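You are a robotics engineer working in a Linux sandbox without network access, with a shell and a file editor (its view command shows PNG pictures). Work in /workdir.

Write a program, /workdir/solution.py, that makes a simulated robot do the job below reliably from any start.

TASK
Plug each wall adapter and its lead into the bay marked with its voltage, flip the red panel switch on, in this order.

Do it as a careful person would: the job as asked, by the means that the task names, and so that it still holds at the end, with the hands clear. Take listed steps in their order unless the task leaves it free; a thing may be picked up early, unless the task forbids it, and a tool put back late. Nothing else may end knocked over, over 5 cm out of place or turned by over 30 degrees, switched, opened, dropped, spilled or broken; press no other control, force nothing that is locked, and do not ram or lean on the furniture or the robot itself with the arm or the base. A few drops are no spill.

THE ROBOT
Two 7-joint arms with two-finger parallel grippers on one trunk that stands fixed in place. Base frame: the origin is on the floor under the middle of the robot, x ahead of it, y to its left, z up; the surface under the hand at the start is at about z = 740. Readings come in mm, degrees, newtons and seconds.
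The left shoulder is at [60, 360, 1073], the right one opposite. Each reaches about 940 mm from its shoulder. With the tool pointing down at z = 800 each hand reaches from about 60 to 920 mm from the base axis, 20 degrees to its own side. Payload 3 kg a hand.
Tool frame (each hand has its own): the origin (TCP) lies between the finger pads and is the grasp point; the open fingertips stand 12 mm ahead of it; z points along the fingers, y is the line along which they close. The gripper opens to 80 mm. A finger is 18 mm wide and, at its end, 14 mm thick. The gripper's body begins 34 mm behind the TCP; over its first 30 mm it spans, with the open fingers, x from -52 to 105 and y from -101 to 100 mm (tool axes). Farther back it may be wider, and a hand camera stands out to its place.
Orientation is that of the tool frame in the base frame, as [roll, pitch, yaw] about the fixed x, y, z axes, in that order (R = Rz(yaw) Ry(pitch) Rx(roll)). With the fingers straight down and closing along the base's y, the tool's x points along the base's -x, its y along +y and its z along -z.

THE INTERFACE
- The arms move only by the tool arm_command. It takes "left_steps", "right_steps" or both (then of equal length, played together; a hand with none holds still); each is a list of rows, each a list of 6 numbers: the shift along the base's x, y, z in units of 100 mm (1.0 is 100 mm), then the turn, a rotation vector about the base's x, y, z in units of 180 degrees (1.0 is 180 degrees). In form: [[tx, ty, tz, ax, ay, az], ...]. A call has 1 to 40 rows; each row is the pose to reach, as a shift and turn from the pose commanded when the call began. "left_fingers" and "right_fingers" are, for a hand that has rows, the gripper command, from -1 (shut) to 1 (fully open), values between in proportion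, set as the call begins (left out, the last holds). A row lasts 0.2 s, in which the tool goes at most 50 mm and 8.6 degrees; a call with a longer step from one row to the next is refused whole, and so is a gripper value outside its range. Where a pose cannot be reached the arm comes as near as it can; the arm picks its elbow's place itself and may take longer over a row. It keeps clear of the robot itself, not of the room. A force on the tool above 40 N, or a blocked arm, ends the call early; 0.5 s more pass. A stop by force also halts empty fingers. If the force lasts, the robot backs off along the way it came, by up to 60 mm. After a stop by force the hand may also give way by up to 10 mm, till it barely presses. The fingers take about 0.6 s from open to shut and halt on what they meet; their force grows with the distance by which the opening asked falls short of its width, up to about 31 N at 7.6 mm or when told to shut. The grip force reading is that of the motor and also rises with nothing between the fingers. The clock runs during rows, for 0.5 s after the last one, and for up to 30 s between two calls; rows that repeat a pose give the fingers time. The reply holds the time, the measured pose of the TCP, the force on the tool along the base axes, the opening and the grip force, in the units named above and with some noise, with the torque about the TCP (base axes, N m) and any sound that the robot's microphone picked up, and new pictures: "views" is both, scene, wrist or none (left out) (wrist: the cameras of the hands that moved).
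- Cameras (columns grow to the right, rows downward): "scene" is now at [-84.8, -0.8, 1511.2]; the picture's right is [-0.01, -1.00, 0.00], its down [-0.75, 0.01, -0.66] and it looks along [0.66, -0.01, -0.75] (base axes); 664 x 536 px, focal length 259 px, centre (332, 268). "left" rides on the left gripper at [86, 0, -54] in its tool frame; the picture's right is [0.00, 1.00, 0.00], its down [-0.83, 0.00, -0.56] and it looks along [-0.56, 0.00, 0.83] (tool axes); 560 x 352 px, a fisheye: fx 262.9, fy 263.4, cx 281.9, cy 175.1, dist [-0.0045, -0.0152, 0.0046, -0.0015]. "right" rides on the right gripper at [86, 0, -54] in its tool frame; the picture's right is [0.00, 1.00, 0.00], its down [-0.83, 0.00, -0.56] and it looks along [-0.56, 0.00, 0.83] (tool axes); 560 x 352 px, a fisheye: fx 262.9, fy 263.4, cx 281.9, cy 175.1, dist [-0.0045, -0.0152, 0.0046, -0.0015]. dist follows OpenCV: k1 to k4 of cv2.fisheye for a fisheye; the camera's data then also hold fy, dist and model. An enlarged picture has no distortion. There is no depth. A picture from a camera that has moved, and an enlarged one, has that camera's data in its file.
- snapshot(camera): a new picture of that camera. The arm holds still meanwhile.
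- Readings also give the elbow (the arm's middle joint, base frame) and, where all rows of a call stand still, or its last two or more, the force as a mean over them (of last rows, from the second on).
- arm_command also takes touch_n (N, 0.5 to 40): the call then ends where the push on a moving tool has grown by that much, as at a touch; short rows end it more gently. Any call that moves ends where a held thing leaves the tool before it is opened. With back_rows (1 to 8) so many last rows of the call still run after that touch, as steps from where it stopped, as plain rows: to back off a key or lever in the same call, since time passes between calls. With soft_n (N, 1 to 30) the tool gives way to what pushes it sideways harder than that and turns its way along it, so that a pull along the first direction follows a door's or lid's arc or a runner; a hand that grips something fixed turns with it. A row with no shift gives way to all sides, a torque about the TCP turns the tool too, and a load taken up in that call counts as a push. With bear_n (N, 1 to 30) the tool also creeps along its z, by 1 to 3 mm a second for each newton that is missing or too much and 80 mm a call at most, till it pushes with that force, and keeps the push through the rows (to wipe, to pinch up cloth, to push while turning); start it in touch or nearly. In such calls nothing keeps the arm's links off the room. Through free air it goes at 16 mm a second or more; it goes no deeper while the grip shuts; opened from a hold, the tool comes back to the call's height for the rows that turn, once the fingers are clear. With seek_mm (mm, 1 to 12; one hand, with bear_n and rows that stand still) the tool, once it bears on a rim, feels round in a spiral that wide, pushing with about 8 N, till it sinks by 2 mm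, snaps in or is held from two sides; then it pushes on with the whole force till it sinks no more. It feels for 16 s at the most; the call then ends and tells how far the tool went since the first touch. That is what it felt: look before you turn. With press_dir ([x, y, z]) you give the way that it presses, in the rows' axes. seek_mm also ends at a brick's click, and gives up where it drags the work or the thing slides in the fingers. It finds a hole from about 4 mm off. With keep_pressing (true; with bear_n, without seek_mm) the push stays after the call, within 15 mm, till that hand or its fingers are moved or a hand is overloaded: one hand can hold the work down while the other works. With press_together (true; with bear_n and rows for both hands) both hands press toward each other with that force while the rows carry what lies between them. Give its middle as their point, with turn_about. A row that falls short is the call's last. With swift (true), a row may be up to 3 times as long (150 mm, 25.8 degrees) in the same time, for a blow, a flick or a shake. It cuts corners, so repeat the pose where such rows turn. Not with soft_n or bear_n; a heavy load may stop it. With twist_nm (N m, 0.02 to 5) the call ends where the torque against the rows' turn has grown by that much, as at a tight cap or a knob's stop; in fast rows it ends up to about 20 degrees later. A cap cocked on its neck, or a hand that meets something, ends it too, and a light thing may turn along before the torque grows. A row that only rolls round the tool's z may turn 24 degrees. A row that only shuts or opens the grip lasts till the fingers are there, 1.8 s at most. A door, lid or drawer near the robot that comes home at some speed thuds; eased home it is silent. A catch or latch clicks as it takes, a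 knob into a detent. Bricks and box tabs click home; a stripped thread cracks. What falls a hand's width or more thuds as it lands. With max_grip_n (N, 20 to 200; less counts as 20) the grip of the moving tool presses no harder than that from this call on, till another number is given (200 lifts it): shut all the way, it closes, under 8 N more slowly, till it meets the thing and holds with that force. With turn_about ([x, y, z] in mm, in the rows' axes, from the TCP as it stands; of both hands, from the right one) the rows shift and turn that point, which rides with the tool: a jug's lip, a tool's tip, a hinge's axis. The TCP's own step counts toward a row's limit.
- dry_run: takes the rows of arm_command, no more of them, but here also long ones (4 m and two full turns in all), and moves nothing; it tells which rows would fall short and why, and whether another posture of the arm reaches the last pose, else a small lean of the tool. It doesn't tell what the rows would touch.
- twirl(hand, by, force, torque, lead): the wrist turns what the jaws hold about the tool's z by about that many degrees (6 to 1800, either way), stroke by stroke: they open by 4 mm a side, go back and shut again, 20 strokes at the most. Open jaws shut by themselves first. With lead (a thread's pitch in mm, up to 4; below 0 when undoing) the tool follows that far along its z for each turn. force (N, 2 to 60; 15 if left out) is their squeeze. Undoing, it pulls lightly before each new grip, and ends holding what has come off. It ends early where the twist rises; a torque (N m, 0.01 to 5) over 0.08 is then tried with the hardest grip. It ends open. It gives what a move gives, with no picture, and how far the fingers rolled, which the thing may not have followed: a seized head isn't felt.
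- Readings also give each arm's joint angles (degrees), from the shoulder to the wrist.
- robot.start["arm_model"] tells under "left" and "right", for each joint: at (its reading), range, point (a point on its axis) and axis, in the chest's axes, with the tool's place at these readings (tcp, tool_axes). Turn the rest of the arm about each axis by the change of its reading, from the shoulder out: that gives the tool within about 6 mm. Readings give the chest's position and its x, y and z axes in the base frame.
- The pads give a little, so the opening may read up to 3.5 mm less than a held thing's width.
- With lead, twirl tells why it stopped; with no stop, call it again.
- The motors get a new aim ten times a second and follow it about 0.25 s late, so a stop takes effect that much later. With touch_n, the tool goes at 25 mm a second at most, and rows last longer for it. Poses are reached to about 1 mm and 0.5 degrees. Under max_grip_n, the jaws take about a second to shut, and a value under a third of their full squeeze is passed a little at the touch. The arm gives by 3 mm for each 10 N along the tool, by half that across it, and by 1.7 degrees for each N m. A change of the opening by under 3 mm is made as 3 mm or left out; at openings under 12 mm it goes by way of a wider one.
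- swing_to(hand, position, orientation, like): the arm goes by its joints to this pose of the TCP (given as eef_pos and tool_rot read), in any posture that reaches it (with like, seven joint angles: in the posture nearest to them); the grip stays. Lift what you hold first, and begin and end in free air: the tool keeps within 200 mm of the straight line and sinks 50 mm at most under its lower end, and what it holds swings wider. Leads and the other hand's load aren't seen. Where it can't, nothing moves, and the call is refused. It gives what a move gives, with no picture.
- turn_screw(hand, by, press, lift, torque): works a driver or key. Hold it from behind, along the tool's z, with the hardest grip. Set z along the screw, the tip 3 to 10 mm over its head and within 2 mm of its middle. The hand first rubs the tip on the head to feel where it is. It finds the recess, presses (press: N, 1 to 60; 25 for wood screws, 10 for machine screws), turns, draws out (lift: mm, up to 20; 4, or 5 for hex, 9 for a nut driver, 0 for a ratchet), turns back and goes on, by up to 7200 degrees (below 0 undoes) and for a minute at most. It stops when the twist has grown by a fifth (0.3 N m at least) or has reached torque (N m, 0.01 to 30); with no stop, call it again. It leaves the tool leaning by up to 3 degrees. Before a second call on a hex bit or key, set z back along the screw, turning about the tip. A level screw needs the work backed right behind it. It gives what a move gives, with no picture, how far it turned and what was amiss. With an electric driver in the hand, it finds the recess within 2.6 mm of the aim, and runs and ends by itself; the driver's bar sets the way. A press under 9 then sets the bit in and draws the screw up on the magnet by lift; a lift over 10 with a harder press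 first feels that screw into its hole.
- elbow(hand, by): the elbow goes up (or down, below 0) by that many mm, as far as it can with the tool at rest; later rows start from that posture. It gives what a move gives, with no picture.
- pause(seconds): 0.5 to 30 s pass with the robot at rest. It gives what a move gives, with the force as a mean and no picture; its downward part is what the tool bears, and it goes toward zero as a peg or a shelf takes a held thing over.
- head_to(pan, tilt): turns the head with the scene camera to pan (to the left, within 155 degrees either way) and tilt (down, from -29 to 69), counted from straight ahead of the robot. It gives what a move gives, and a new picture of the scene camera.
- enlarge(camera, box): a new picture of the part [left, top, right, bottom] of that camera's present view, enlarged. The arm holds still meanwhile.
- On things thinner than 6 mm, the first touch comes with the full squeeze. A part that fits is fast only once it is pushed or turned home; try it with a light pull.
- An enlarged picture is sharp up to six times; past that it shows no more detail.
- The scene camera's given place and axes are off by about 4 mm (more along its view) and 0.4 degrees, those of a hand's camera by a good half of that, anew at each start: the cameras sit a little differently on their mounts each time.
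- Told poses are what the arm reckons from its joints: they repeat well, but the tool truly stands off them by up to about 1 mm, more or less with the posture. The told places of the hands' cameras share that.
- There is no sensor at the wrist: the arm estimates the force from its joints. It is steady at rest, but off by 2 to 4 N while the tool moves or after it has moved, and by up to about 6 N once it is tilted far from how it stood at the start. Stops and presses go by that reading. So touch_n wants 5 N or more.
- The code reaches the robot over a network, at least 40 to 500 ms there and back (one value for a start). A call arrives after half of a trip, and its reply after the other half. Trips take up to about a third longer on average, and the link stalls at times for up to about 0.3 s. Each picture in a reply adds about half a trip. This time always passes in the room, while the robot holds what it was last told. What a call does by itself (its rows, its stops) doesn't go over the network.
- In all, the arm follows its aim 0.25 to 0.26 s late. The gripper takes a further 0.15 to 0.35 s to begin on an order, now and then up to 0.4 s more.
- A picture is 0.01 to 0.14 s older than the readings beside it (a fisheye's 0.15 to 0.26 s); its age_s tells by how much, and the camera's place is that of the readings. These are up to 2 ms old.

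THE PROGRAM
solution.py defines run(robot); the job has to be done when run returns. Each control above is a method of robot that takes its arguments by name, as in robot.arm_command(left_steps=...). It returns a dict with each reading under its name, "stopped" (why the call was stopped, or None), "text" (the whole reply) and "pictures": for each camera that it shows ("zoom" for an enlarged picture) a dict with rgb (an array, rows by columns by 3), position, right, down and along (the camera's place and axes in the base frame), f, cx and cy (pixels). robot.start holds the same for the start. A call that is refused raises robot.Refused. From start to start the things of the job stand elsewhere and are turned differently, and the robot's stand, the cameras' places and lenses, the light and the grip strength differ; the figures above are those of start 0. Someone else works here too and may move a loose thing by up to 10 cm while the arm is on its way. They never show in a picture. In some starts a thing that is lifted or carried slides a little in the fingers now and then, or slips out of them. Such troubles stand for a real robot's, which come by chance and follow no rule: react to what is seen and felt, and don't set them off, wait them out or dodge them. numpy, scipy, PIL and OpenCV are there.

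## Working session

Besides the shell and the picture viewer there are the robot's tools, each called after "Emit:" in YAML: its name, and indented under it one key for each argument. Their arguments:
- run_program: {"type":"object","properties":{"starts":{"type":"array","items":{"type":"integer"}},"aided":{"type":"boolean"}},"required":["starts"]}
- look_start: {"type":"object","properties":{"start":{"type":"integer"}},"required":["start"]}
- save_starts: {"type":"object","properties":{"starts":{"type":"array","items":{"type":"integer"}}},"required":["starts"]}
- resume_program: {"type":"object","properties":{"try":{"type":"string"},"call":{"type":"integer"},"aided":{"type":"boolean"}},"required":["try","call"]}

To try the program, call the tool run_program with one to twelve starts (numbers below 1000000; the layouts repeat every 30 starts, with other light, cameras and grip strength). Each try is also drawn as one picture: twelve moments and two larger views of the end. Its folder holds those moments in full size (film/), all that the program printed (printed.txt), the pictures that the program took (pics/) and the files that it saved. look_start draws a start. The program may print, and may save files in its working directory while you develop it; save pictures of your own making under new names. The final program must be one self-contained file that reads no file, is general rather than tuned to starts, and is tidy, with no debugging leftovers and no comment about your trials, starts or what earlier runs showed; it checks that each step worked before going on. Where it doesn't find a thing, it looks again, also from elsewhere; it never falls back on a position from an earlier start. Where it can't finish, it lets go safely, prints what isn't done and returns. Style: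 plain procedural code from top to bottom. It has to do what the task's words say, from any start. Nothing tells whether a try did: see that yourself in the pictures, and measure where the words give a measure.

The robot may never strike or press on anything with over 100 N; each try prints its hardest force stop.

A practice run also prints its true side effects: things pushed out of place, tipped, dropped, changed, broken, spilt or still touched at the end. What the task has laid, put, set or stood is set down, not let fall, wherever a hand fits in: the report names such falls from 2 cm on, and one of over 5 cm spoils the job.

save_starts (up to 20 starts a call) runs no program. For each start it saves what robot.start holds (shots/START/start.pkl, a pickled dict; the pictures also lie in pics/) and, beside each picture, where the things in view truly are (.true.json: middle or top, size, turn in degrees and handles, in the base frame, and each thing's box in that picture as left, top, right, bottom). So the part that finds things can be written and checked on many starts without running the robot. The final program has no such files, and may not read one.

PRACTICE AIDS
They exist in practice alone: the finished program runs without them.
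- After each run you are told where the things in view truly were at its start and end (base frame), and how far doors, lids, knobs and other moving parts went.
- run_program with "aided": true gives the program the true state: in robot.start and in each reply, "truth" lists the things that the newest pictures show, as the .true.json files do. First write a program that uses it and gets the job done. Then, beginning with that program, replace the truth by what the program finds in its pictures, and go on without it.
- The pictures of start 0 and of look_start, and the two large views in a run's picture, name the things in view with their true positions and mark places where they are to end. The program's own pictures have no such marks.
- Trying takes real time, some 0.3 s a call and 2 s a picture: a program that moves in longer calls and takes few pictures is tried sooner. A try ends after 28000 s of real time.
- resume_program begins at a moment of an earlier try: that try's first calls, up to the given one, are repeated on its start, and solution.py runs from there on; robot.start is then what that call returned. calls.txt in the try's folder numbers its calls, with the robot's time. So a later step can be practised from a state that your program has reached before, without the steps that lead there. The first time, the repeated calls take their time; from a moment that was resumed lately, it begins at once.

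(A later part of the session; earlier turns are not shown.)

Emit:
run_program:
  starts: [1,3,5,6,7,10,11,12,13,14,17,19]
  aided: true

```text
start 1: the program ran to its end; ended at 42 s after 23 calls; force stops 0; side effects: none; picture: runs/007_start1/film.png
truly, at the start (base frame, mm): five volt lead middle [419.0, 170.0, 743.0]; five volt wall adapter middle [534.0, 200.0, 754.0], turned -91.0 degrees; five volt barrel plug middle [551.0, 144.0, 745.0], turned -91.0 degrees; nine volt lead middle [478.0, 277.0, 743.0]; nine volt wall adapter middle [563.0, 360.0, 754.0], turned -61.0 degrees; nine volt barrel plug middle [605.0, 320.0, 745.0], turned -61.0 degrees; twelve volt lead middle [501.0, 58.0, 743.0]; twelve volt wall adapter middle [614.0, 95.0, 754.0], turned -87.0 degrees; twelve volt barrel plug middle [635.0, 40.0, 745.0], turned -87.0 degrees; fifteen volt lead middle [489.0, -163.0, 744.0]; fifteen volt wall adapter middle [613.0, -178.0, 754.0], turned -113.0 degrees; fifteen volt barrel plug middle [597.0, -234.0, 745.0], turned -107.0 degrees; nineteen volt lead middle [475.0, -117.0, 744.0]; nineteen volt wall adapter middle [579.0, -58.0, 754.0], turned -76.0 degrees; nineteen volt barrel plug middle [609.0, -108.0, 745.0], turned -76.0 degrees; red panel switch middle [674.0, -237.0, 792.0], turned to -25.0 degrees (shut -25.0, open 25.0)
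truly, at the end (base frame, mm): five volt lead middle [419.0, 170.0, 743.0]; five volt wall adapter middle [534.0, 200.0, 754.0], turned -91.0 degrees; five volt barrel plug middle [551.0, 144.0, 745.0], turned -91.0 degrees; nine volt lead middle [478.0, 277.0, 743.0]; nine volt wall adapter middle [563.0, 360.0, 754.0], turned -61.0 degrees; nine volt barrel plug middle [605.0, 320.0, 745.0], turned -61.0 degrees; twelve volt lead middle [501.0, 58.0, 743.0]; twelve volt wall adapter middle [614.0, 95.0, 754.0], turned -87.0 degrees; twelve volt barrel plug middle [635.0, 40.0, 745.0], turned -87.0 degrees; fifteen volt lead middle [489.0, -163.0, 744.0]; fifteen volt wall adapter middle [613.0, -178.0, 754.0], turned -113.0 degrees; fifteen volt barrel plug middle [597.0, -234.0, 745.0], turned -107.0 degrees; nineteen volt lead middle [475.0, -117.0, 744.0]; nineteen volt wall adapter middle [579.0, -58.0, 754.0], turned -76.0 degrees; nineteen volt barrel plug middle [609.0, -108.0, 745.0], turned -76.0 degrees; red panel switch middle [674.0, -237.0, 792.0], turned to -25.0 degrees (shut -25.0, open 25.0)
truly, parts that move: red panel switch turns from -25 (shut) to 25 (open) degrees: -25 at the start, -25 to -25 on the way, -25 at the end

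start 3: the program ran to its end; ended at 46 s after 23 calls; force stops 0; side effects: none; picture: runs/007_start3/film.png
truly, at the start (base frame, mm): five volt lead middle [425.0, 300.0, 743.0]; five volt wall adapter middle [544.0, 311.0, 754.0], turned -100.0 degrees; five volt barrel plug middle [551.0, 253.0, 745.0], turned -100.0 degrees; nine volt lead middle [443.0, 391.0, 743.0]; nine volt wall adapter middle [541.0, 457.0, 754.0], turned -71.0 degrees; nine volt barrel plug middle [576.0, 410.0, 745.0], turned -71.0 degrees; twelve volt lead middle [438.0, 174.0, 743.0]; twelve volt wall adapter middle [554.0, 196.0, 754.0], turned -95.0 degrees; twelve volt barrel plug middle [568.0, 139.0, 745.0], turned -95.0 degrees; fifteen volt lead middle [435.0, -148.0, 743.0]; fifteen volt wall adapter middle [540.0, -91.0, 754.0], turned -77.0 degrees; fifteen volt barrel plug middle [569.0, -142.0, 745.0], turned -77.0 degrees; nineteen volt lead middle [451.0, -4.0, 743.0]; nineteen volt wall adapter middle [544.0, 70.0, 754.0], turned -67.0 degrees; nineteen volt barrel plug middle [582.0, 26.0, 745.0], turned -67.0 degrees; red panel switch middle [624.0, -137.0, 792.0], turned to -25.0 degrees (shut -25.0, open 25.0)
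truly, at the end (base frame, mm): five volt lead middle [425.0, 300.0, 743.0]; five volt wall adapter middle [544.0, 311.0, 754.0], turned -100.0 degrees; five volt barrel plug middle [551.0, 253.0, 745.0], turned -100.0 degrees; nine volt lead middle [443.0, 391.0, 743.0]; nine volt wall adapter middle [541.0, 457.0, 754.0], turned -71.0 degrees; nine volt barrel plug middle [576.0, 410.0, 745.0], turned -71.0 degrees; twelve volt lead middle [438.0, 174.0, 743.0]; twelve volt wall adapter middle [554.0, 196.0, 754.0], turned -95.0 degrees; twelve volt barrel plug middle [568.0, 139.0, 745.0], turned -95.0 degrees; fifteen volt lead middle [435.0, -148.0, 743.0]; fifteen volt wall adapter middle [540.0, -91.0, 754.0], turned -77.0 degrees; fifteen volt barrel plug middle [569.0, -142.0, 745.0], turned -77.0 degrees; nineteen volt lead middle [451.0, -4.0, 743.0]; nineteen volt wall adapter middle [544.0, 70.0, 754.0], turned -67.0 degrees; nineteen volt barrel plug middle [582.0, 26.0, 745.0], turned -67.0 degrees; red panel switch middle [624.0, -137.0, 792.0], turned to -25.0 degrees (shut -25.0, open 25.0)
truly, parts that move: red panel switch turns from -25 (shut) to 25 (open) degrees: -25 at the start, -25 to -25 on the way, -25 at the end

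start 5: the program ran to its end; ended at 42 s after 23 calls; force stops 0; side effects: none; picture: runs/007_start5/film.png
truly, at the start (base frame, mm): five volt lead middle [395.0, 71.0, 743.0]; five volt wall adapter middle [484.0, 150.0, 754.0], turned -64.0 degrees; five volt barrel plug middle [525.0, 108.0, 745.0], turned -64.0 degrees; nine volt lead middle [460.0, 245.0, 743.0]; nine volt wall adapter middle [579.0, 249.0, 754.0], turned -104.0 degrees; nine volt barrel plug middle [583.0, 190.0, 745.0], turned -104.0 degrees; twelve volt lead middle [494.0, 19.0, 743.0]; twelve volt wall adapter middle [607.0, 55.0, 754.0], turned -88.0 degrees; twelve volt barrel plug middle [627.0, -1.0, 745.0], turned -88.0 degrees; fifteen volt lead middle [452.0, -229.0, 743.0]; fifteen volt wall adapter middle [570.0, -210.0, 754.0], turned -97.0 degrees; fifteen volt barrel plug middle [581.0, -268.0, 745.0], turned -97.0 degrees; nineteen volt lead middle [517.0, -134.0, 743.0]; nineteen volt wall adapter middle [614.0, -64.0, 754.0], turned -70.0 degrees; nineteen volt barrel plug middle [650.0, -111.0, 745.0], turned -70.0 degrees; red panel switch middle [674.0, -287.0, 792.0], turned to -25.0 degrees (shut -25.0, open 25.0)
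truly, at the end (base frame, mm): five volt lead middle [395.0, 71.0, 743.0]; five volt wall adapter middle [484.0, 150.0, 754.0], turned -64.0 degrees; five volt barrel plug middle [525.0, 108.0, 745.0], turned -64.0 degrees; nine volt lead middle [460.0, 245.0, 743.0]; nine volt wall adapter middle [579.0, 249.0, 754.0], turned -104.0 degrees; nine volt barrel plug middle [583.0, 190.0, 745.0], turned -104.0 degrees; twelve volt lead middle [494.0, 19.0, 743.0]; twelve volt wall adapter middle [607.0, 55.0, 754.0], turned -88.0 degrees; twelve volt barrel plug middle [627.0, -1.0, 745.0], turned -88.0 degrees; fifteen volt lead middle [452.0, -229.0, 743.0]; fifteen volt wall adapter middle [570.0, -210.0, 754.0], turned -97.0 degrees; fifteen volt barrel plug middle [581.0, -268.0, 745.0], turned -97.0 degrees; nineteen volt lead middle [517.0, -134.0, 743.0]; nineteen volt wall adapter middle [614.0, -64.0, 754.0], turned -70.0 degrees; nineteen volt barrel plug middle [650.0, -111.0, 745.0], turned -70.0 degrees; red panel switch middle [674.0, -287.0, 792.0], turned to -25.0 degrees (shut -25.0, open 25.0)
truly, parts that move: red panel switch turns from -25 (shut) to 25 (open) degrees: -25 at the start, -25 to -25 on the way, -25 at the end

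start 6: the program ran to its end; ended at 51 s after 23 calls; force stops 0; side effects: none; picture: runs/007_start6/film.png
truly, at the start (base frame, mm): five volt lead middle [378.0, 118.0, 743.0]; five volt wall adapter middle [492.0, 153.0, 754.0], turned -88.0 degrees; five volt barrel plug middle [511.0, 98.0, 745.0], turned -88.0 degrees; nine volt lead middle [414.0, 330.0, 743.0]; nine volt wall adapter middle [527.0, 294.0, 754.0], turned -123.0 degrees; nine volt barrel plug middle [512.0, 237.0, 745.0], turned -123.0 degrees; twelve volt lead middle [459.0, 26.0, 743.0]; twelve volt wall adapter middle [575.0, 51.0, 754.0], turned -94.0 degrees; twelve volt barrel plug middle [589.0, -6.0, 745.0], turned -94.0 degrees; fifteen volt lead middle [435.0, -252.0, 743.0]; fifteen volt wall adapter middle [553.0, -261.0, 754.0], turned -110.0 degrees; fifteen volt barrel plug middle [551.0, -319.0, 745.0], turned -110.0 degrees; nineteen volt lead middle [379.0, -154.0, 743.0]; nineteen volt wall adapter middle [485.0, -100.0, 754.0], turned -79.0 degrees; nineteen volt barrel plug middle [513.0, -151.0, 745.0], turned -79.0 degrees; red panel switch middle [624.0, -287.0, 792.0], turned to -25.0 degrees (shut -25.0, open 25.0)
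truly, at the end (base frame, mm): five volt lead middle [378.0, 118.0, 743.0]; five volt wall adapter middle [492.0, 153.0, 754.0], turned -88.0 degrees; five volt barrel plug middle [511.0, 98.0, 745.0], turned -88.0 degrees; nine volt lead middle [414.0, 330.0, 743.0]; nine volt wall adapter middle [527.0, 294.0, 754.0], turned -123.0 degrees; nine volt barrel plug middle [512.0, 237.0, 745.0], turned -123.0 degrees; twelve volt lead middle [459.0, 26.0, 743.0]; twelve volt wall adapter middle [575.0, 51.0, 754.0], turned -94.0 degrees; twelve volt barrel plug middle [589.0, -6.0, 745.0], turned -94.0 degrees; fifteen volt lead middle [435.0, -252.0, 743.0]; fifteen volt wall adapter middle [553.0, -261.0, 754.0], turned -110.0 degrees; fifteen volt barrel plug middle [551.0, -319.0, 745.0], turned -110.0 degrees; nineteen volt lead middle [379.0, -154.0, 743.0]; nineteen volt wall adapter middle [485.0, -100.0, 754.0], turned -79.0 degrees; nineteen volt barrel plug middle [513.0, -151.0, 745.0], turned -79.0 degrees; red panel switch middle [624.0, -287.0, 792.0], turned to -25.0 degrees (shut -25.0, open 25.0)
truly, parts that move: red panel switch turns from -25 (shut) to 25 (open) degrees: -25 at the start, -25 to -25 on the way, -25 at the end

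start 7: the program ran to its end; ended at 49 s after 23 calls; force stops 0; side effects: none; picture: runs/007_start7/film.png
truly, at the start (base frame, mm): five volt lead middle [498.0, 200.0, 743.0]; five volt wall adapter middle [615.0, 221.0, 754.0], turned -95.0 degrees; five volt barrel plug middle [628.0, 164.0, 745.0], turned -95.0 degrees; nine volt lead middle [504.0, 301.0, 743.0]; nine volt wall adapter middle [619.0, 331.0, 754.0], turned -91.0 degrees; nine volt barrel plug middle [635.0, 275.0, 745.0], turned -91.0 degrees; twelve volt lead middle [445.0, 62.0, 743.0]; twelve volt wall adapter middle [559.0, 98.0, 754.0], turned -88.0 degrees; twelve volt barrel plug middle [578.0, 42.0, 745.0], turned -88.0 degrees; fifteen volt lead middle [489.0, -137.0, 743.0]; fifteen volt wall adapter middle [606.0, -161.0, 754.0], turned -117.0 degrees; fifteen volt barrel plug middle [596.0, -219.0, 745.0], turned -117.0 degrees; nineteen volt lead middle [452.0, -45.0, 743.0]; nineteen volt wall adapter middle [564.0, -5.0, 754.0], turned -86.0 degrees; nineteen volt barrel plug middle [585.0, -60.0, 745.0], turned -86.0 degrees; red panel switch middle [674.0, -237.0, 792.0], turned to -25.0 degrees (shut -25.0, open 25.0)
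truly, at the end (base frame, mm): five volt lead middle [498.0, 200.0, 743.0]; five volt wall adapter middle [615.0, 221.0, 754.0], turned -95.0 degrees; five volt barrel plug middle [628.0, 164.0, 745.0], turned -95.0 degrees; nine volt lead middle [504.0, 301.0, 743.0]; nine volt wall adapter middle [619.0, 331.0, 754.0], turned -91.0 degrees; nine volt barrel plug middle [635.0, 275.0, 745.0], turned -91.0 degrees; twelve volt lead middle [445.0, 62.0, 743.0]; twelve volt wall adapter middle [559.0, 98.0, 754.0], turned -88.0 degrees; twelve volt barrel plug middle [578.0, 42.0, 745.0], turned -88.0 degrees; fifteen volt lead middle [489.0, -137.0, 743.0]; fifteen volt wall adapter middle [606.0, -161.0, 754.0], turned -117.0 degrees; fifteen volt barrel plug middle [596.0, -219.0, 745.0], turned -117.0 degrees; nineteen volt lead middle [452.0, -45.0, 743.0]; nineteen volt wall adapter middle [564.0, -5.0, 754.0], turned -86.0 degrees; nineteen volt barrel plug middle [585.0, -60.0, 745.0], turned -86.0 degrees; red panel switch middle [674.0, -237.0, 792.0], turned to -25.0 degrees (shut -25.0, open 25.0)
truly, parts that move: red panel switch turns from -25 (shut) to 25 (open) degrees: -25 at the start, -25 to -25 on the way, -25 at the end

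start 10: the program ran to its end; ended at 46 s after 23 calls; force stops 0; side effects: none; picture: runs/007_start10/film.png
truly, at the start (base frame, mm): five volt lead middle [504.0, 124.0, 743.0]; five volt wall adapter middle [614.0, 171.0, 754.0], turned -83.0 degrees; five volt barrel plug middle [639.0, 117.0, 745.0], turned -83.0 degrees; nine volt lead middle [411.0, 268.0, 743.0]; nine volt wall adapter middle [528.0, 288.0, 754.0], turned -96.0 degrees; nine volt barrel plug middle [540.0, 230.0, 745.0], turned -96.0 degrees; twelve volt lead middle [463.0, -2.0, 743.0]; twelve volt wall adapter middle [569.0, 53.0, 754.0], turned -78.0 degrees; twelve volt barrel plug middle [597.0, 2.0, 745.0], turned -78.0 degrees; fifteen volt lead middle [478.0, -251.0, 743.0]; fifteen volt wall adapter middle [592.0, -218.0, 754.0], turned -89.0 degrees; fifteen volt barrel plug middle [611.0, -274.0, 745.0], turned -89.0 degrees; nineteen volt lead middle [509.0, -193.0, 744.0]; nineteen volt wall adapter middle [579.0, -97.0, 754.0], turned -52.0 degrees; nineteen volt barrel plug middle [628.0, -131.0, 745.0], turned -52.0 degrees; red panel switch middle [674.0, -287.0, 792.0], turned to -25.0 degrees (shut -25.0, open 25.0)
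truly, at the end (base frame, mm): five volt lead middle [504.0, 124.0, 743.0]; five volt wall adapter middle [614.0, 171.0, 754.0], turned -83.0 degrees; five volt barrel plug middle [639.0, 117.0, 745.0], turned -83.0 degrees; nine volt lead middle [411.0, 268.0, 743.0]; nine volt wall adapter middle [528.0, 288.0, 754.0], turned -96.0 degrees; nine volt barrel plug middle [540.0, 230.0, 745.0], turned -96.0 degrees; twelve volt lead middle [463.0, -2.0, 743.0]; twelve volt wall adapter middle [569.0, 53.0, 754.0], turned -78.0 degrees; twelve volt barrel plug middle [597.0, 2.0, 745.0], turned -78.0 degrees; fifteen volt lead middle [478.0, -251.0, 743.0]; fifteen volt wall adapter middle [592.0, -218.0, 754.0], turned -89.0 degrees; fifteen volt barrel plug middle [611.0, -274.0, 745.0], turned -89.0 degrees; nineteen volt lead middle [509.0, -193.0, 744.0]; nineteen volt wall adapter middle [579.0, -97.0, 754.0], turned -52.0 degrees; nineteen volt barrel plug middle [628.0, -131.0, 745.0], turned -52.0 degrees; red panel switch middle [674.0, -287.0, 792.0], turned to -25.0 degrees (shut -25.0, open 25.0)
truly, parts that move: red panel switch turns from -25 (shut) to 25 (open) degrees: -25 at the start, -25 to -25 on the way, -25 at the end

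start 11: the program ran to its end; ended at 44 s after 23 calls; force stops 0; side effects: none; picture: runs/007_start11/film.png
truly, at the start (base frame, mm): five volt lead middle [320.0, 153.0, 743.0]; five volt wall adapter middle [438.0, 171.0, 754.0], turned -97.0 degrees; five volt barrel plug middle [449.0, 114.0, 745.0], turned -97.0 degrees; nine volt lead middle [403.0, 312.0, 743.0]; nine volt wall adapter middle [519.0, 288.0, 754.0], turned -117.0 degrees; nine volt barrel plug middle [510.0, 230.0, 745.0], turned -117.0 degrees; twelve volt lead middle [323.0, 26.0, 743.0]; twelve volt wall adapter middle [439.0, 51.0, 754.0], turned -94.0 degrees; twelve volt barrel plug middle [453.0, -6.0, 745.0], turned -94.0 degrees; fifteen volt lead middle [380.0, -326.0, 743.0]; fifteen volt wall adapter middle [462.0, -240.0, 754.0], turned -59.0 degrees; fifteen volt barrel plug middle [506.0, -279.0, 745.0], turned -59.0 degrees; nineteen volt lead middle [332.0, -86.0, 743.0]; nineteen volt wall adapter middle [447.0, -57.0, 754.0], turned -92.0 degrees; nineteen volt barrel plug middle [463.0, -114.0, 745.0], turned -92.0 degrees; red panel switch middle [574.0, -287.0, 792.0], turned to -25.0 degrees (shut -25.0, open 25.0)
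truly, at the end (base frame, mm): five volt lead middle [320.0, 153.0, 743.0]; five volt wall adapter middle [438.0, 171.0, 754.0], turned -97.0 degrees; five volt barrel plug middle [449.0, 114.0, 745.0], turned -97.0 degrees; nine volt lead middle [403.0, 312.0, 743.0]; nine volt wall adapter middle [519.0, 288.0, 754.0], turned -117.0 degrees; nine volt barrel plug middle [510.0, 230.0, 745.0], turned -117.0 degrees; twelve volt lead middle [323.0, 26.0, 743.0]; twelve volt wall adapter middle [439.0, 51.0, 754.0], turned -94.0 degrees; twelve volt barrel plug middle [453.0, -6.0, 745.0], turned -94.0 degrees; fifteen volt lead middle [380.0, -326.0, 743.0]; fifteen volt wall adapter middle [462.0, -240.0, 754.0], turned -59.0 degrees; fifteen volt barrel plug middle [506.0, -279.0, 745.0], turned -59.0 degrees; nineteen volt lead middle [332.0, -86.0, 743.0]; nineteen volt wall adapter middle [447.0, -57.0, 754.0], turned -92.0 degrees; nineteen volt barrel plug middle [463.0, -114.0, 745.0], turned -92.0 degrees; red panel switch middle [574.0, -287.0, 792.0], turned to -25.0 degrees (shut -25.0, open 25.0)
truly, parts that move: red panel switch turns from -25 (shut) to 25 (open) degrees: -25 at the start, -25 to -25 on the way, -25 at the end

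start 12: the program ran to its end; ended at 47 s after 23 calls; force stops 0; side effects: none; picture: runs/007_start12/film.png
truly, at the start (base frame, mm): five volt lead middle [463.0, 181.0, 743.0]; five volt wall adapter middle [579.0, 207.0, 754.0], turned -93.0 degrees; five volt barrel plug middle [593.0, 150.0, 745.0], turned -93.0 degrees; nine volt lead middle [346.0, 252.0, 739.0]; nine volt wall adapter middle [452.0, 304.0, 754.0], turned -79.0 degrees; nine volt barrel plug middle [480.0, 253.0, 745.0], turned -79.0 degrees; twelve volt lead middle [486.0, 78.0, 743.0]; twelve volt wall adapter middle [603.0, 102.0, 754.0], turned -94.0 degrees; twelve volt barrel plug middle [617.0, 45.0, 745.0], turned -94.0 degrees; fifteen volt lead middle [423.0, -129.0, 743.0]; fifteen volt wall adapter middle [541.0, -121.0, 754.0], turned -102.0 degrees; fifteen volt barrel plug middle [547.0, -180.0, 745.0], turned -102.0 degrees; nineteen volt lead middle [479.0, -30.0, 743.0]; nineteen volt wall adapter middle [595.0, -7.0, 754.0], turned -94.0 degrees; nineteen volt barrel plug middle [609.0, -64.0, 745.0], turned -94.0 degrees; red panel switch middle [674.0, -237.0, 792.0], turned to -25.0 degrees (shut -25.0, open 25.0)
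truly, at the end (base frame, mm): five volt lead middle [463.0, 181.0, 743.0]; five volt wall adapter middle [579.0, 207.0, 754.0], turned -93.0 degrees; five volt barrel plug middle [593.0, 150.0, 745.0], turned -93.0 degrees; nine volt lead middle [346.0, 252.0, 739.0]; nine volt wall adapter middle [452.0, 304.0, 754.0], turned -79.0 degrees; nine volt barrel plug middle [480.0, 253.0, 745.0], turned -79.0 degrees; twelve volt lead middle [486.0, 78.0, 743.0]; twelve volt wall adapter middle [603.0, 102.0, 754.0], turned -94.0 degrees; twelve volt barrel plug middle [617.0, 45.0, 745.0], turned -94.0 degrees; fifteen volt lead middle [423.0, -129.0, 743.0]; fifteen volt wall adapter middle [541.0, -121.0, 754.0], turned -102.0 degrees; fifteen volt barrel plug middle [547.0, -180.0, 745.0], turned -102.0 degrees; nineteen volt lead middle [479.0, -30.0, 743.0]; nineteen volt wall adapter middle [595.0, -7.0, 754.0], turned -94.0 degrees; nineteen volt barrel plug middle [609.0, -64.0, 745.0], turned -94.0 degrees; red panel switch middle [674.0, -237.0, 792.0], turned to -25.0 degrees (shut -25.0, open 25.0)
truly, parts that move: red panel switch turns from -25 (shut) to 25 (open) degrees: -25 at the start, -25 to -25 on the way, -25 at the end

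start 13: the program ran to its end; ended at 48 s after 23 calls; force stops 0; side effects: none; picture: runs/007_start13/film.png
truly, at the start (base frame, mm): five volt lead middle [447.0, 55.0, 743.0]; five volt wall adapter middle [554.0, 108.0, 754.0], turned -79.0 degrees; five volt barrel plug middle [582.0, 57.0, 745.0], turned -79.0 degrees; nine volt lead middle [448.0, 237.0, 743.0]; nine volt wall adapter middle [566.0, 251.0, 754.0], turned -99.0 degrees; nine volt barrel plug middle [575.0, 193.0, 745.0], turned -99.0 degrees; twelve volt lead middle [431.0, -49.0, 743.0]; twelve volt wall adapter middle [540.0, -1.0, 754.0], turned -82.0 degrees; twelve volt barrel plug middle [565.0, -54.0, 745.0], turned -82.0 degrees; fifteen volt lead middle [448.0, -237.0, 743.0]; fifteen volt wall adapter middle [566.0, -217.0, 754.0], turned -96.0 degrees; fifteen volt barrel plug middle [577.0, -275.0, 745.0], turned -96.0 degrees; nineteen volt lead middle [425.0, -152.0, 743.0]; nineteen volt wall adapter middle [536.0, -108.0, 754.0], turned -84.0 degrees; nineteen volt barrel plug middle [560.0, -162.0, 745.0], turned -84.0 degrees; red panel switch middle [674.0, -337.0, 792.0], turned to -25.0 degrees (shut -25.0, open 25.0)
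truly, at the end (base frame, mm): five volt lead middle [447.0, 55.0, 743.0]; five volt wall adapter middle [554.0, 108.0, 754.0], turned -79.0 degrees; five volt barrel plug middle [582.0, 57.0, 745.0], turned -79.0 degrees; nine volt lead middle [448.0, 237.0, 743.0]; nine volt wall adapter middle [566.0, 251.0, 754.0], turned -99.0 degrees; nine volt barrel plug middle [575.0, 193.0, 745.0], turned -99.0 degrees; twelve volt lead middle [431.0, -49.0, 743.0]; twelve volt wall adapter middle [540.0, -1.0, 754.0], turned -82.0 degrees; twelve volt barrel plug middle [565.0, -54.0, 745.0], turned -82.0 degrees; fifteen volt lead middle [448.0, -237.0, 743.0]; fifteen volt wall adapter middle [566.0, -217.0, 754.0], turned -96.0 degrees; fifteen volt barrel plug middle [577.0, -275.0, 745.0], turned -96.0 degrees; nineteen volt lead middle [425.0, -152.0, 743.0]; nineteen volt wall adapter middle [536.0, -108.0, 754.0], turned -84.0 degrees; nineteen volt barrel plug middle [560.0, -162.0, 745.0], turned -84.0 degrees; red panel switch middle [674.0, -337.0, 792.0], turned to -25.0 degrees (shut -25.0, open 25.0)
truly, parts that move: red panel switch turns from -25 (shut) to 25 (open) degrees: -25 at the start, -25 to -25 on the way, -25 at the end

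start 14: the program ran to its end; ended at 41 s after 23 calls; force stops 0; side effects: none; picture: runs/007_start14/film.png
truly, at the start (base frame, mm): five volt lead middle [532.0, 120.0, 743.0]; five volt wall adapter middle [642.0, 164.0, 754.0], turned -84.0 degrees; five volt barrel plug middle [666.0, 110.0, 745.0], turned -84.0 degrees; nine volt lead middle [551.0, 234.0, 743.0]; nine volt wall adapter middle [637.0, 316.0, 754.0], turned -62.0 degrees; nine volt barrel plug middle [679.0, 274.0, 745.0], turned -62.0 degrees; twelve volt lead middle [495.0, 20.0, 743.0]; twelve volt wall adapter middle [612.0, 43.0, 754.0], turned -94.0 degrees; twelve volt barrel plug middle [625.0, -14.0, 745.0], turned -94.0 degrees; fifteen volt lead middle [531.0, -219.0, 743.0]; fifteen volt wall adapter middle [647.0, -195.0, 754.0], turned -94.0 degrees; fifteen volt barrel plug middle [661.0, -252.0, 745.0], turned -94.0 degrees; nineteen volt lead middle [533.0, -123.0, 743.0]; nineteen volt wall adapter middle [644.0, -82.0, 754.0], turned -85.0 degrees; nineteen volt barrel plug middle [667.0, -136.0, 745.0], turned -85.0 degrees; red panel switch middle [724.0, -287.0, 792.0], turned to -25.0 degrees (shut -25.0, open 25.0)
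truly, at the end (base frame, mm): five volt lead middle [532.0, 120.0, 743.0]; five volt wall adapter middle [642.0, 164.0, 754.0], turned -84.0 degrees; five volt barrel plug middle [666.0, 110.0, 745.0], turned -84.0 degrees; nine volt lead middle [551.0, 234.0, 743.0]; nine volt wall adapter middle [637.0, 316.0, 754.0], turned -62.0 degrees; nine volt barrel plug middle [679.0, 274.0, 745.0], turned -62.0 degrees; twelve volt lead middle [495.0, 20.0, 743.0]; twelve volt wall adapter middle [612.0, 43.0, 754.0], turned -94.0 degrees; twelve volt barrel plug middle [625.0, -14.0, 745.0], turned -94.0 degrees; fifteen volt lead middle [531.0, -219.0, 743.0]; fifteen volt wall adapter middle [647.0, -195.0, 754.0], turned -94.0 degrees; fifteen volt barrel plug middle [661.0, -252.0, 745.0], turned -94.0 degrees; nineteen volt lead middle [533.0, -123.0, 743.0]; nineteen volt wall adapter middle [644.0, -82.0, 754.0], turned -85.0 degrees; nineteen volt barrel plug middle [667.0, -136.0, 745.0], turned -85.0 degrees; red panel switch middle [724.0, -287.0, 792.0], turned to -25.0 degrees (shut -25.0, open 25.0)
truly, parts that move: red panel switch turns from -25 (shut) to 25 (open) degrees: -25 at the start, -25 to -25 on the way, -25 at the end

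start 17: the program ran to its end; ended at 42 s after 23 calls; force stops 0; side effects: none; picture: runs/007_start17/film.png
truly, at the start (base frame, mm): five volt lead middle [452.0, 133.0, 743.0]; five volt wall adapter middle [569.0, 154.0, 754.0], turned -95.0 degrees; five volt barrel plug middle [581.0, 97.0, 745.0], turned -95.0 degrees; nine volt lead middle [366.0, 227.0, 742.0]; nine volt wall adapter middle [478.0, 268.0, 754.0], turned -85.0 degrees; nine volt barrel plug middle [500.0, 214.0, 745.0], turned -85.0 degrees; twelve volt lead middle [447.0, 6.0, 743.0]; twelve volt wall adapter middle [559.0, 46.0, 754.0], turned -86.0 degrees; twelve volt barrel plug middle [581.0, -8.0, 745.0], turned -86.0 degrees; fifteen volt lead middle [447.0, -171.0, 744.0]; fifteen volt wall adapter middle [563.0, -204.0, 754.0], turned -124.0 degrees; fifteen volt barrel plug middle [544.0, -261.0, 745.0], turned -113.0 degrees; nineteen volt lead middle [466.0, -144.0, 744.0]; nineteen volt wall adapter middle [562.0, -75.0, 754.0], turned -70.0 degrees; nineteen volt barrel plug middle [599.0, -121.0, 745.0], turned -70.0 degrees; red panel switch middle [674.0, -287.0, 792.0], turned to -25.0 degrees (shut -25.0, open 25.0)
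truly, at the end (base frame, mm): five volt lead middle [452.0, 133.0, 743.0]; five volt wall adapter middle [569.0, 154.0, 754.0], turned -95.0 degrees; five volt barrel plug middle [581.0, 97.0, 745.0], turned -95.0 degrees; nine volt lead middle [366.0, 227.0, 742.0]; nine volt wall adapter middle [478.0, 268.0, 754.0], turned -85.0 degrees; nine volt barrel plug middle [500.0, 214.0, 745.0], turned -85.0 degrees; twelve volt lead middle [447.0, 6.0, 743.0]; twelve volt wall adapter middle [559.0, 46.0, 754.0], turned -86.0 degrees; twelve volt barrel plug middle [581.0, -8.0, 745.0], turned -86.0 degrees; fifteen volt lead middle [447.0, -171.0, 744.0]; fifteen volt wall adapter middle [563.0, -204.0, 754.0], turned -124.0 degrees; fifteen volt barrel plug middle [544.0, -261.0, 745.0], turned -113.0 degrees; nineteen volt lead middle [466.0, -144.0, 744.0]; nineteen volt wall adapter middle [562.0, -75.0, 754.0], turned -70.0 degrees; nineteen volt barrel plug middle [599.0, -121.0, 745.0], turned -70.0 degrees; red panel switch middle [674.0, -287.0, 792.0], turned to -25.0 degrees (shut -25.0, open 25.0)
truly, parts that move: red panel switch turns from -25 (shut) to 25 (open) degrees: -25 at the start, -25 to -25 on the way, -25 at the end

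start 19: the program ran to its end; ended at 52 s after 23 calls; force stops 0; side effects: none; picture: runs/007_start19/film.png
truly, at the start (base frame, mm): five volt lead middle [507.0, 94.0, 743.0]; five volt wall adapter middle [611.0, 153.0, 754.0], turned -76.0 degrees; five volt barrel plug middle [641.0, 103.0, 745.0], turned -76.0 degrees; nine volt lead middle [546.0, 298.0, 743.0]; nine volt wall adapter middle [665.0, 297.0, 754.0], turned -106.0 degrees; nine volt barrel plug middle [667.0, 239.0, 745.0], turned -106.0 degrees; twelve volt lead middle [514.0, 7.0, 743.0]; twelve volt wall adapter middle [627.0, 44.0, 754.0], turned -87.0 degrees; twelve volt barrel plug middle [647.0, -11.0, 745.0], turned -87.0 degrees; fifteen volt lead middle [568.0, -301.0, 743.0]; fifteen volt wall adapter middle [674.0, -247.0, 754.0], turned -79.0 degrees; fifteen volt barrel plug middle [703.0, -299.0, 745.0], turned -79.0 degrees; nineteen volt lead middle [551.0, -111.0, 743.0]; nineteen volt wall adapter middle [670.0, -102.0, 754.0], turned -101.0 degrees; nineteen volt barrel plug middle [676.0, -160.0, 745.0], turned -101.0 degrees; red panel switch middle [724.0, -287.0, 792.0], turned to -25.0 degrees (shut -25.0, open 25.0)
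truly, at the end (base frame, mm): five volt lead middle [507.0, 94.0, 743.0]; five volt wall adapter middle [611.0, 153.0, 754.0], turned -76.0 degrees; five volt barrel plug middle [641.0, 103.0, 745.0], turned -76.0 degrees; nine volt lead middle [546.0, 298.0, 743.0]; nine volt wall adapter middle [665.0, 297.0, 754.0], turned -106.0 degrees; nine volt barrel plug middle [667.0, 239.0, 745.0], turned -106.0 degrees; twelve volt lead middle [514.0, 7.0, 743.0]; twelve volt wall adapter middle [627.0, 44.0, 754.0], turned -87.0 degrees; twelve volt barrel plug middle [647.0, -11.0, 745.0], turned -87.0 degrees; fifteen volt lead middle [568.0, -301.0, 743.0]; fifteen volt wall adapter middle [674.0, -247.0, 754.0], turned -79.0 degrees; fifteen volt barrel plug middle [703.0, -299.0, 745.0], turned -79.0 degrees; nineteen volt lead middle [551.0, -111.0, 743.0]; nineteen volt wall adapter middle [670.0, -102.0, 754.0], turned -101.0 degrees; nineteen volt barrel plug middle [676.0, -160.0, 745.0], turned -101.0 degrees; red panel switch middle [724.0, -287.0, 792.0], turned to -25.0 degrees (shut -25.0, open 25.0)
truly, parts that move: red panel switch turns from -25 (shut) to 25 (open) degrees: -25 at the start, -25 to -25 on the way, -25 at the end
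```

```bash
cd /workdir; ls runs runs/007*
```

```text
runs:
002_start0
003_start0
004_start0
005_start0
006_start0
007_start1
007_start10
007_start11
007_start12
007_start13
007_start14
007_start17
007_start19
007_start3
007_start5
007_start6
007_start7

runs/007_start1:
calls.txt
film
film.png
log.pkl
pics
printed.txt
solution.py

runs/007_start10:
calls.txt
film
film.png
log.pkl
pics
printed.txt
solution.py

runs/007_start11:
calls.txt
film
film.png
log.pkl
pics
printed.txt
solution.py

runs/007_start12:
calls.txt
film
film.png
log.pkl
pics
printed.txt
solution.py

runs/007_start13:
calls.txt
film
film.png
log.pkl
pics
printed.txt
solution.py

runs/007_start14:
calls.txt
film
film.png
log.pkl
pics
printed.txt
solution.py

runs/007_start17:
calls.txt
film
film.png
log.pkl
pics
printed.txt
solution.py

runs/007_start19:
calls.txt
film
film.png
log.pkl
pics
printed.txt
solution.py

runs/007_start3:
calls.txt
film
film.png
log.pkl
pics
printed.txt
solution.py

runs/007_start5:
calls.txt
film
film.png
log.pkl
pics
printed.txt
solution.py

runs/007_start6:
calls.txt
film
film.png
log.pkl
pics
printed.txt
solution.py

runs/007_start7:
calls.txt
film
film.png
log.pkl
pics
printed.txt
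solution.py
```

```bash
cd /workdir && ls . dev runs && cat dev/base.py dev/cam.py dev/mont.py && cat solution.py | tail -60
```

```text
.:
dev
pics
runs
shots
solution.py
start0

dev:
base.py
cam.py
m.png
m1.png
m2.png
m_scene.png
mont.py
t1.py
t2.py
t3.py

runs:
002_start0
003_start0
004_start0
005_start0
006_start0
007_start1
007_start10
007_start11
007_start12
007_start13
007_start14
007_start17
007_start19
007_start3
007_start5
007_start6
007_start7
import math, pickle
import numpy as np
import cv2
from scipy.spatial.transform import Rotation as Rot

def pose_of(rep, hand):
    return np.array(rep[hand + "_eef_pos"], float), Rot.from_euler("xyz", rep[hand + "_tool_rot"], degrees=True).as_matrix()

def tool_R(yaw=0.0, lean=0.0):
    down = np.diag([-1.0, 1.0, -1.0])
    return Rot.from_euler("z", yaw, degrees=True).as_matrix() @ Rot.from_euler("y", -lean, degrees=True).as_matrix() @ down

CMD = {}
def init(robot):
    for h in ("left", "right"):
        CMD[h] = pose_of(robot.start, h)

def go(robot, hand, p, R=None, step=40.0, hold=0, **kw):
    p0, R0 = CMD[hand]
    R = R0 if R is None else R
    d = np.array(p, float) - p0
    rv = Rot.from_matrix(R @ R0.T).as_rotvec(degrees=True)
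    n = max(1, int(math.ceil(max(np.linalg.norm(d) / step, np.linalg.norm(rv) / 8.0))))
    rows = [list(d * k / n / 100) + list(rv * k / n / 180) for k in range(1, n + 1)]
    rows += [rows[-1]] * hold
    if "fingers" in kw: kw[hand + "_fingers"] = kw.pop("fingers")
    rep = robot.arm_command(**{hand + "_steps": rows}, **kw)
    CMD[hand] = (np.array(p, float), R)
    if rep["stopped"]:
        print("STOPPED", rep["stopped"])
        CMD[hand] = pose_of(rep, hand)
    return rep

def grip_R(yaw=0.0, lean=30.0):
    return tool_R(yaw, lean) @ np.diag([-1.0, -1.0, 1.0])

def truth(rep, name):
    for t in rep["truth"]:
        if t["name"] == name: return t

def show(rep, hand, tag=""):
    print(tag, "t", rep["time_s"], rep[hand + "_eef_pos"], rep[hand + "_tool_rot"], "F", rep[hand + "_ft_force"], "M", rep[hand + "_moment"], "w", rep[hand + "_width"], rep[hand + "_grip_force"], "q", rep[hand + "_joint angles"], [l for l in rep["text"].split("\n") if not l.startswith(("left", "right", "time", "chest", "head"))])

def fing(w): return w / 40.0 - 1
import json, cv2, numpy as np
def load(path):
    path=path[:-4] if path.endswith('.png') else path
    c=json.load(open(path+'.json'))
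    for k in ('position','right','down','along','dist'):
        if k in c: c[k]=np.array(c[k],float)
    c['rgb']=cv2.imread(path+'.png')[:,:,::-1].copy()
    return c
def project(c,P):
    d=np.asarray(P,float)-c['position']
    x,y,z=d@c['right'],d@c['down'],d@c['along']
    if c.get('model')=='fisheye':
        r=np.hypot(x,y)+1e-9; t=np.arctan2(r,z); k=c['dist']
        td=t*(1+k[0]*t**2+k[1]*t**4+k[2]*t**6+k[3]*t**8)
        return np.stack([c['cx']+c['f']*td*x/r, c['cy']+c['fy']*td*y/r],-1)
    z=np.maximum(z,1e-3)
    return np.stack([c['cx']+c['f']*x/z, c['cy']+c['f']*y/z],-1)
def ray(c,uv):
    uv=np.asarray(uv,float)
    x=(uv[...,0]-c['cx'])/c['f']; y=(uv[...,1]-c['cy'])/c.get('fy',c['f'])
    z=np.ones_like(x)
    if c.get('model')=='fisheye':
        td=np.hypot(x,y)+1e-12; t=td.copy(); k=c['dist']
        for _ in range(10): t=td/(1+k[0]*t**2+k[1]*t**4+k[2]*t**6+k[3]*t**8)
        x,y,z=x/td*np.sin(t),y/td*np.sin(t),np.cos(t)
    d=x[...,None]*c['right']+y[...,None]*c['down']+z[...,None]*c['along']
    return d/np.linalg.norm(d,axis=-1,keepdims=True)
def flat(c,o,u,v,nu,nv,s):
    a,b=np.meshgrid(np.arange(nu)*s,np.arange(nv)*s)
    P=np.array(o,float)+a[...,None]*np.array(u,float)+b[...,None]*np.array(v,float)
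    m=project(c,P).astype(np.float32)-0.5
    return cv2.remap(c['rgb'],m[...,0],m[...,1],cv2.INTER_LINEAR)
def tri(cs,uvs):
    A=np.zeros((3,3));b=np.zeros(3)
    for c,uv in zip(cs,uvs):
        d=ray(c,uv);M=np.eye(3)-np.outer(d,d);A+=M;b+=M@c['position']
    return np.linalg.solve(A,b)
import sys, cv2, numpy as np
def mont(files, out, cols=3, rot=False, w=640):
    ims=[]
    for f in files:
        im=cv2.imread(f) if isinstance(f,str) else f
        if im is None: continue
        if rot and (not isinstance(f,str) or 'scene' not in f): im=im[::-1,::-1].copy()
        s=w/im.shape[1]
        im=cv2.resize(im,None,fx=s,fy=s,interpolation=cv2.INTER_CUBIC if s>1 else cv2.INTER_AREA)
        if isinstance(f,str): cv2.putText(im,f.split('/')[-1],(5,18),0,0.5,(0,255,255),1)
        ims.append(im)
    rows=[]
    for i in range(0,len(ims),cols):
        r=ims[i:i+cols]; h=max(x.shape[0] for x in r)
        r=[np.pad(x,((0,h-x.shape[0]),(0,w-x.shape[1]),(0,0))) for x in r]
        r+= [np.zeros((h,w,3),np.uint8)]*(cols-len(r))
        rows.append(np.hstack(r))
    cv2.imwrite(out,np.vstack(rows))
if __name__=='__main__':
    import argparse
    a=argparse.ArgumentParser(); a.add_argument('files',nargs='+'); a.add_argument('-o',default='/workdir/dev/m.png'); a.add_argument('-c',type=int,default=3); a.add_argument('-r',action='store_true'); a.add_argument('-w',type=int,default=640)
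    a=a.parse_args(); mont(a.files,a.o,a.c,a.r,a.w)
    p0, R0 = CMD[hand]
    R = R0 if R is None else R
    d = np.array(p, float) - p0
    rv = Rot.from_matrix(R @ R0.T).as_rotvec(degrees=True)
    n = max(1, int(math.ceil(max(np.linalg.norm(d) / step, np.linalg.norm(rv) / 8.0))))
    rows = [list(d * k / n / 100) + list(rv * k / n / 180) for k in range(1, n + 1)]
    rows += [rows[-1]] * hold
    if "fingers" in kw: kw[hand + "_fingers"] = kw.pop("fingers")
    rep = robot.arm_command(**{hand + "_steps": rows}, **kw)
    CMD[hand] = (np.array(p, float), R)
    if rep["stopped"]:
        print("STOPPED", rep["stopped"])
        CMD[hand] = pose_of(rep, hand)
    return rep

def grip_R(yaw=0.0, lean=30.0):
    return tool_R(yaw, lean) @ np.diag([-1.0, -1.0, 1.0])

def truth(rep, name):
    for t in rep["truth"]:
        if t["name"] == name: return t

def show(rep, hand, tag=""):
    print(tag, "t", rep["time_s"], rep[hand + "_eef_pos"], rep[hand + "_tool_rot"], "F", rep[hand + "_ft_force"], "M", rep[hand + "_moment"], "w", rep[hand + "_width"], rep[hand + "_grip_force"], "q", rep[hand + "_joint angles"], [l for l in rep["text"].split("\n") if not l.startswith(("left", "right", "time", "chest", "head"))])

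def fing(w): return w / 40.0 - 1

def proj(c, P):
    d = np.array(P, float) - c["position"]
    z = d @ c["along"]
    return np.array([c["cx"] + c["f"] * (d @ c["right"]) / z, c["cy"] + c["f"] * (d @ c["down"]) / z])

def run(robot):
    init(robot)
    log = []
    def keep(r, tag):
        log.append((tag, {k: v for k, v in r.items()}))
    keep(robot.start, "start")
    px, py, _ = truth(robot.start, "red panel switch")["pivot"]
    c = robot.start["pictures"]["scene"]
    for y0, y1 in ((-100, 330), (270, 700)):
        uv = np.array([proj(c, [px + x, py + y, z]) for x, z in ((0, 860), (-350, 740)) for y in (y0, y1)])
        box = [int(v) for v in (*uv.min(0), *(uv.max(0) + 1))]
        keep(robot.enlarge(camera="scene", box=box), "survey")
    for h, y, s, names in (("right", py + 150, 1, ("fifteen", "twelve")), ("left", py + 470, -1, ("five", "nine"))):
        keep(go(robot, h, [px - 110, y, 880], tool_R(0, 20), hold=2, views="wrist"), h + " cal0")
        go(robot, h, [px - 130, y, 950], tool_R(90 * s, 0))
        go(robot, h, [px - 130, y, 950], tool_R(179 * s, 0))
        keep(go(robot, h, [px - 160, y, 840], grip_R(0, 50), hold=2, views="wrist"), h + " cal1")
        keep(robot.enlarge(camera=h, box=[142, 0, 422, 160]), h + " cal1z")
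        for n in names:
            for kind, back, z, w in (("wall adapter", 10, 758, 58), ("barrel plug", 5.5, 755.3, 22)):
                t = truth(robot.start, n + " volt " + kind)
                yaw = t["yaw"] + 90
                f = np.array([math.cos(math.radians(yaw)), math.sin(math.radians(yaw)), 0])
                g = np.array(t["centre"]) - back * f; g[2] = z
                keep(go(robot, h, g + [0, 0, 60], grip_R(yaw, 25), hold=2, views="wrist", fingers=fing(w)), h + " hover " + t["name"])
        go(robot, h, [px - 100, y - s * 200, 1050], grip_R(0, 25))
    keep(robot.snapshot(camera="scene"), "end")
    pickle.dump(log, open("log.pkl", "wb"))
```

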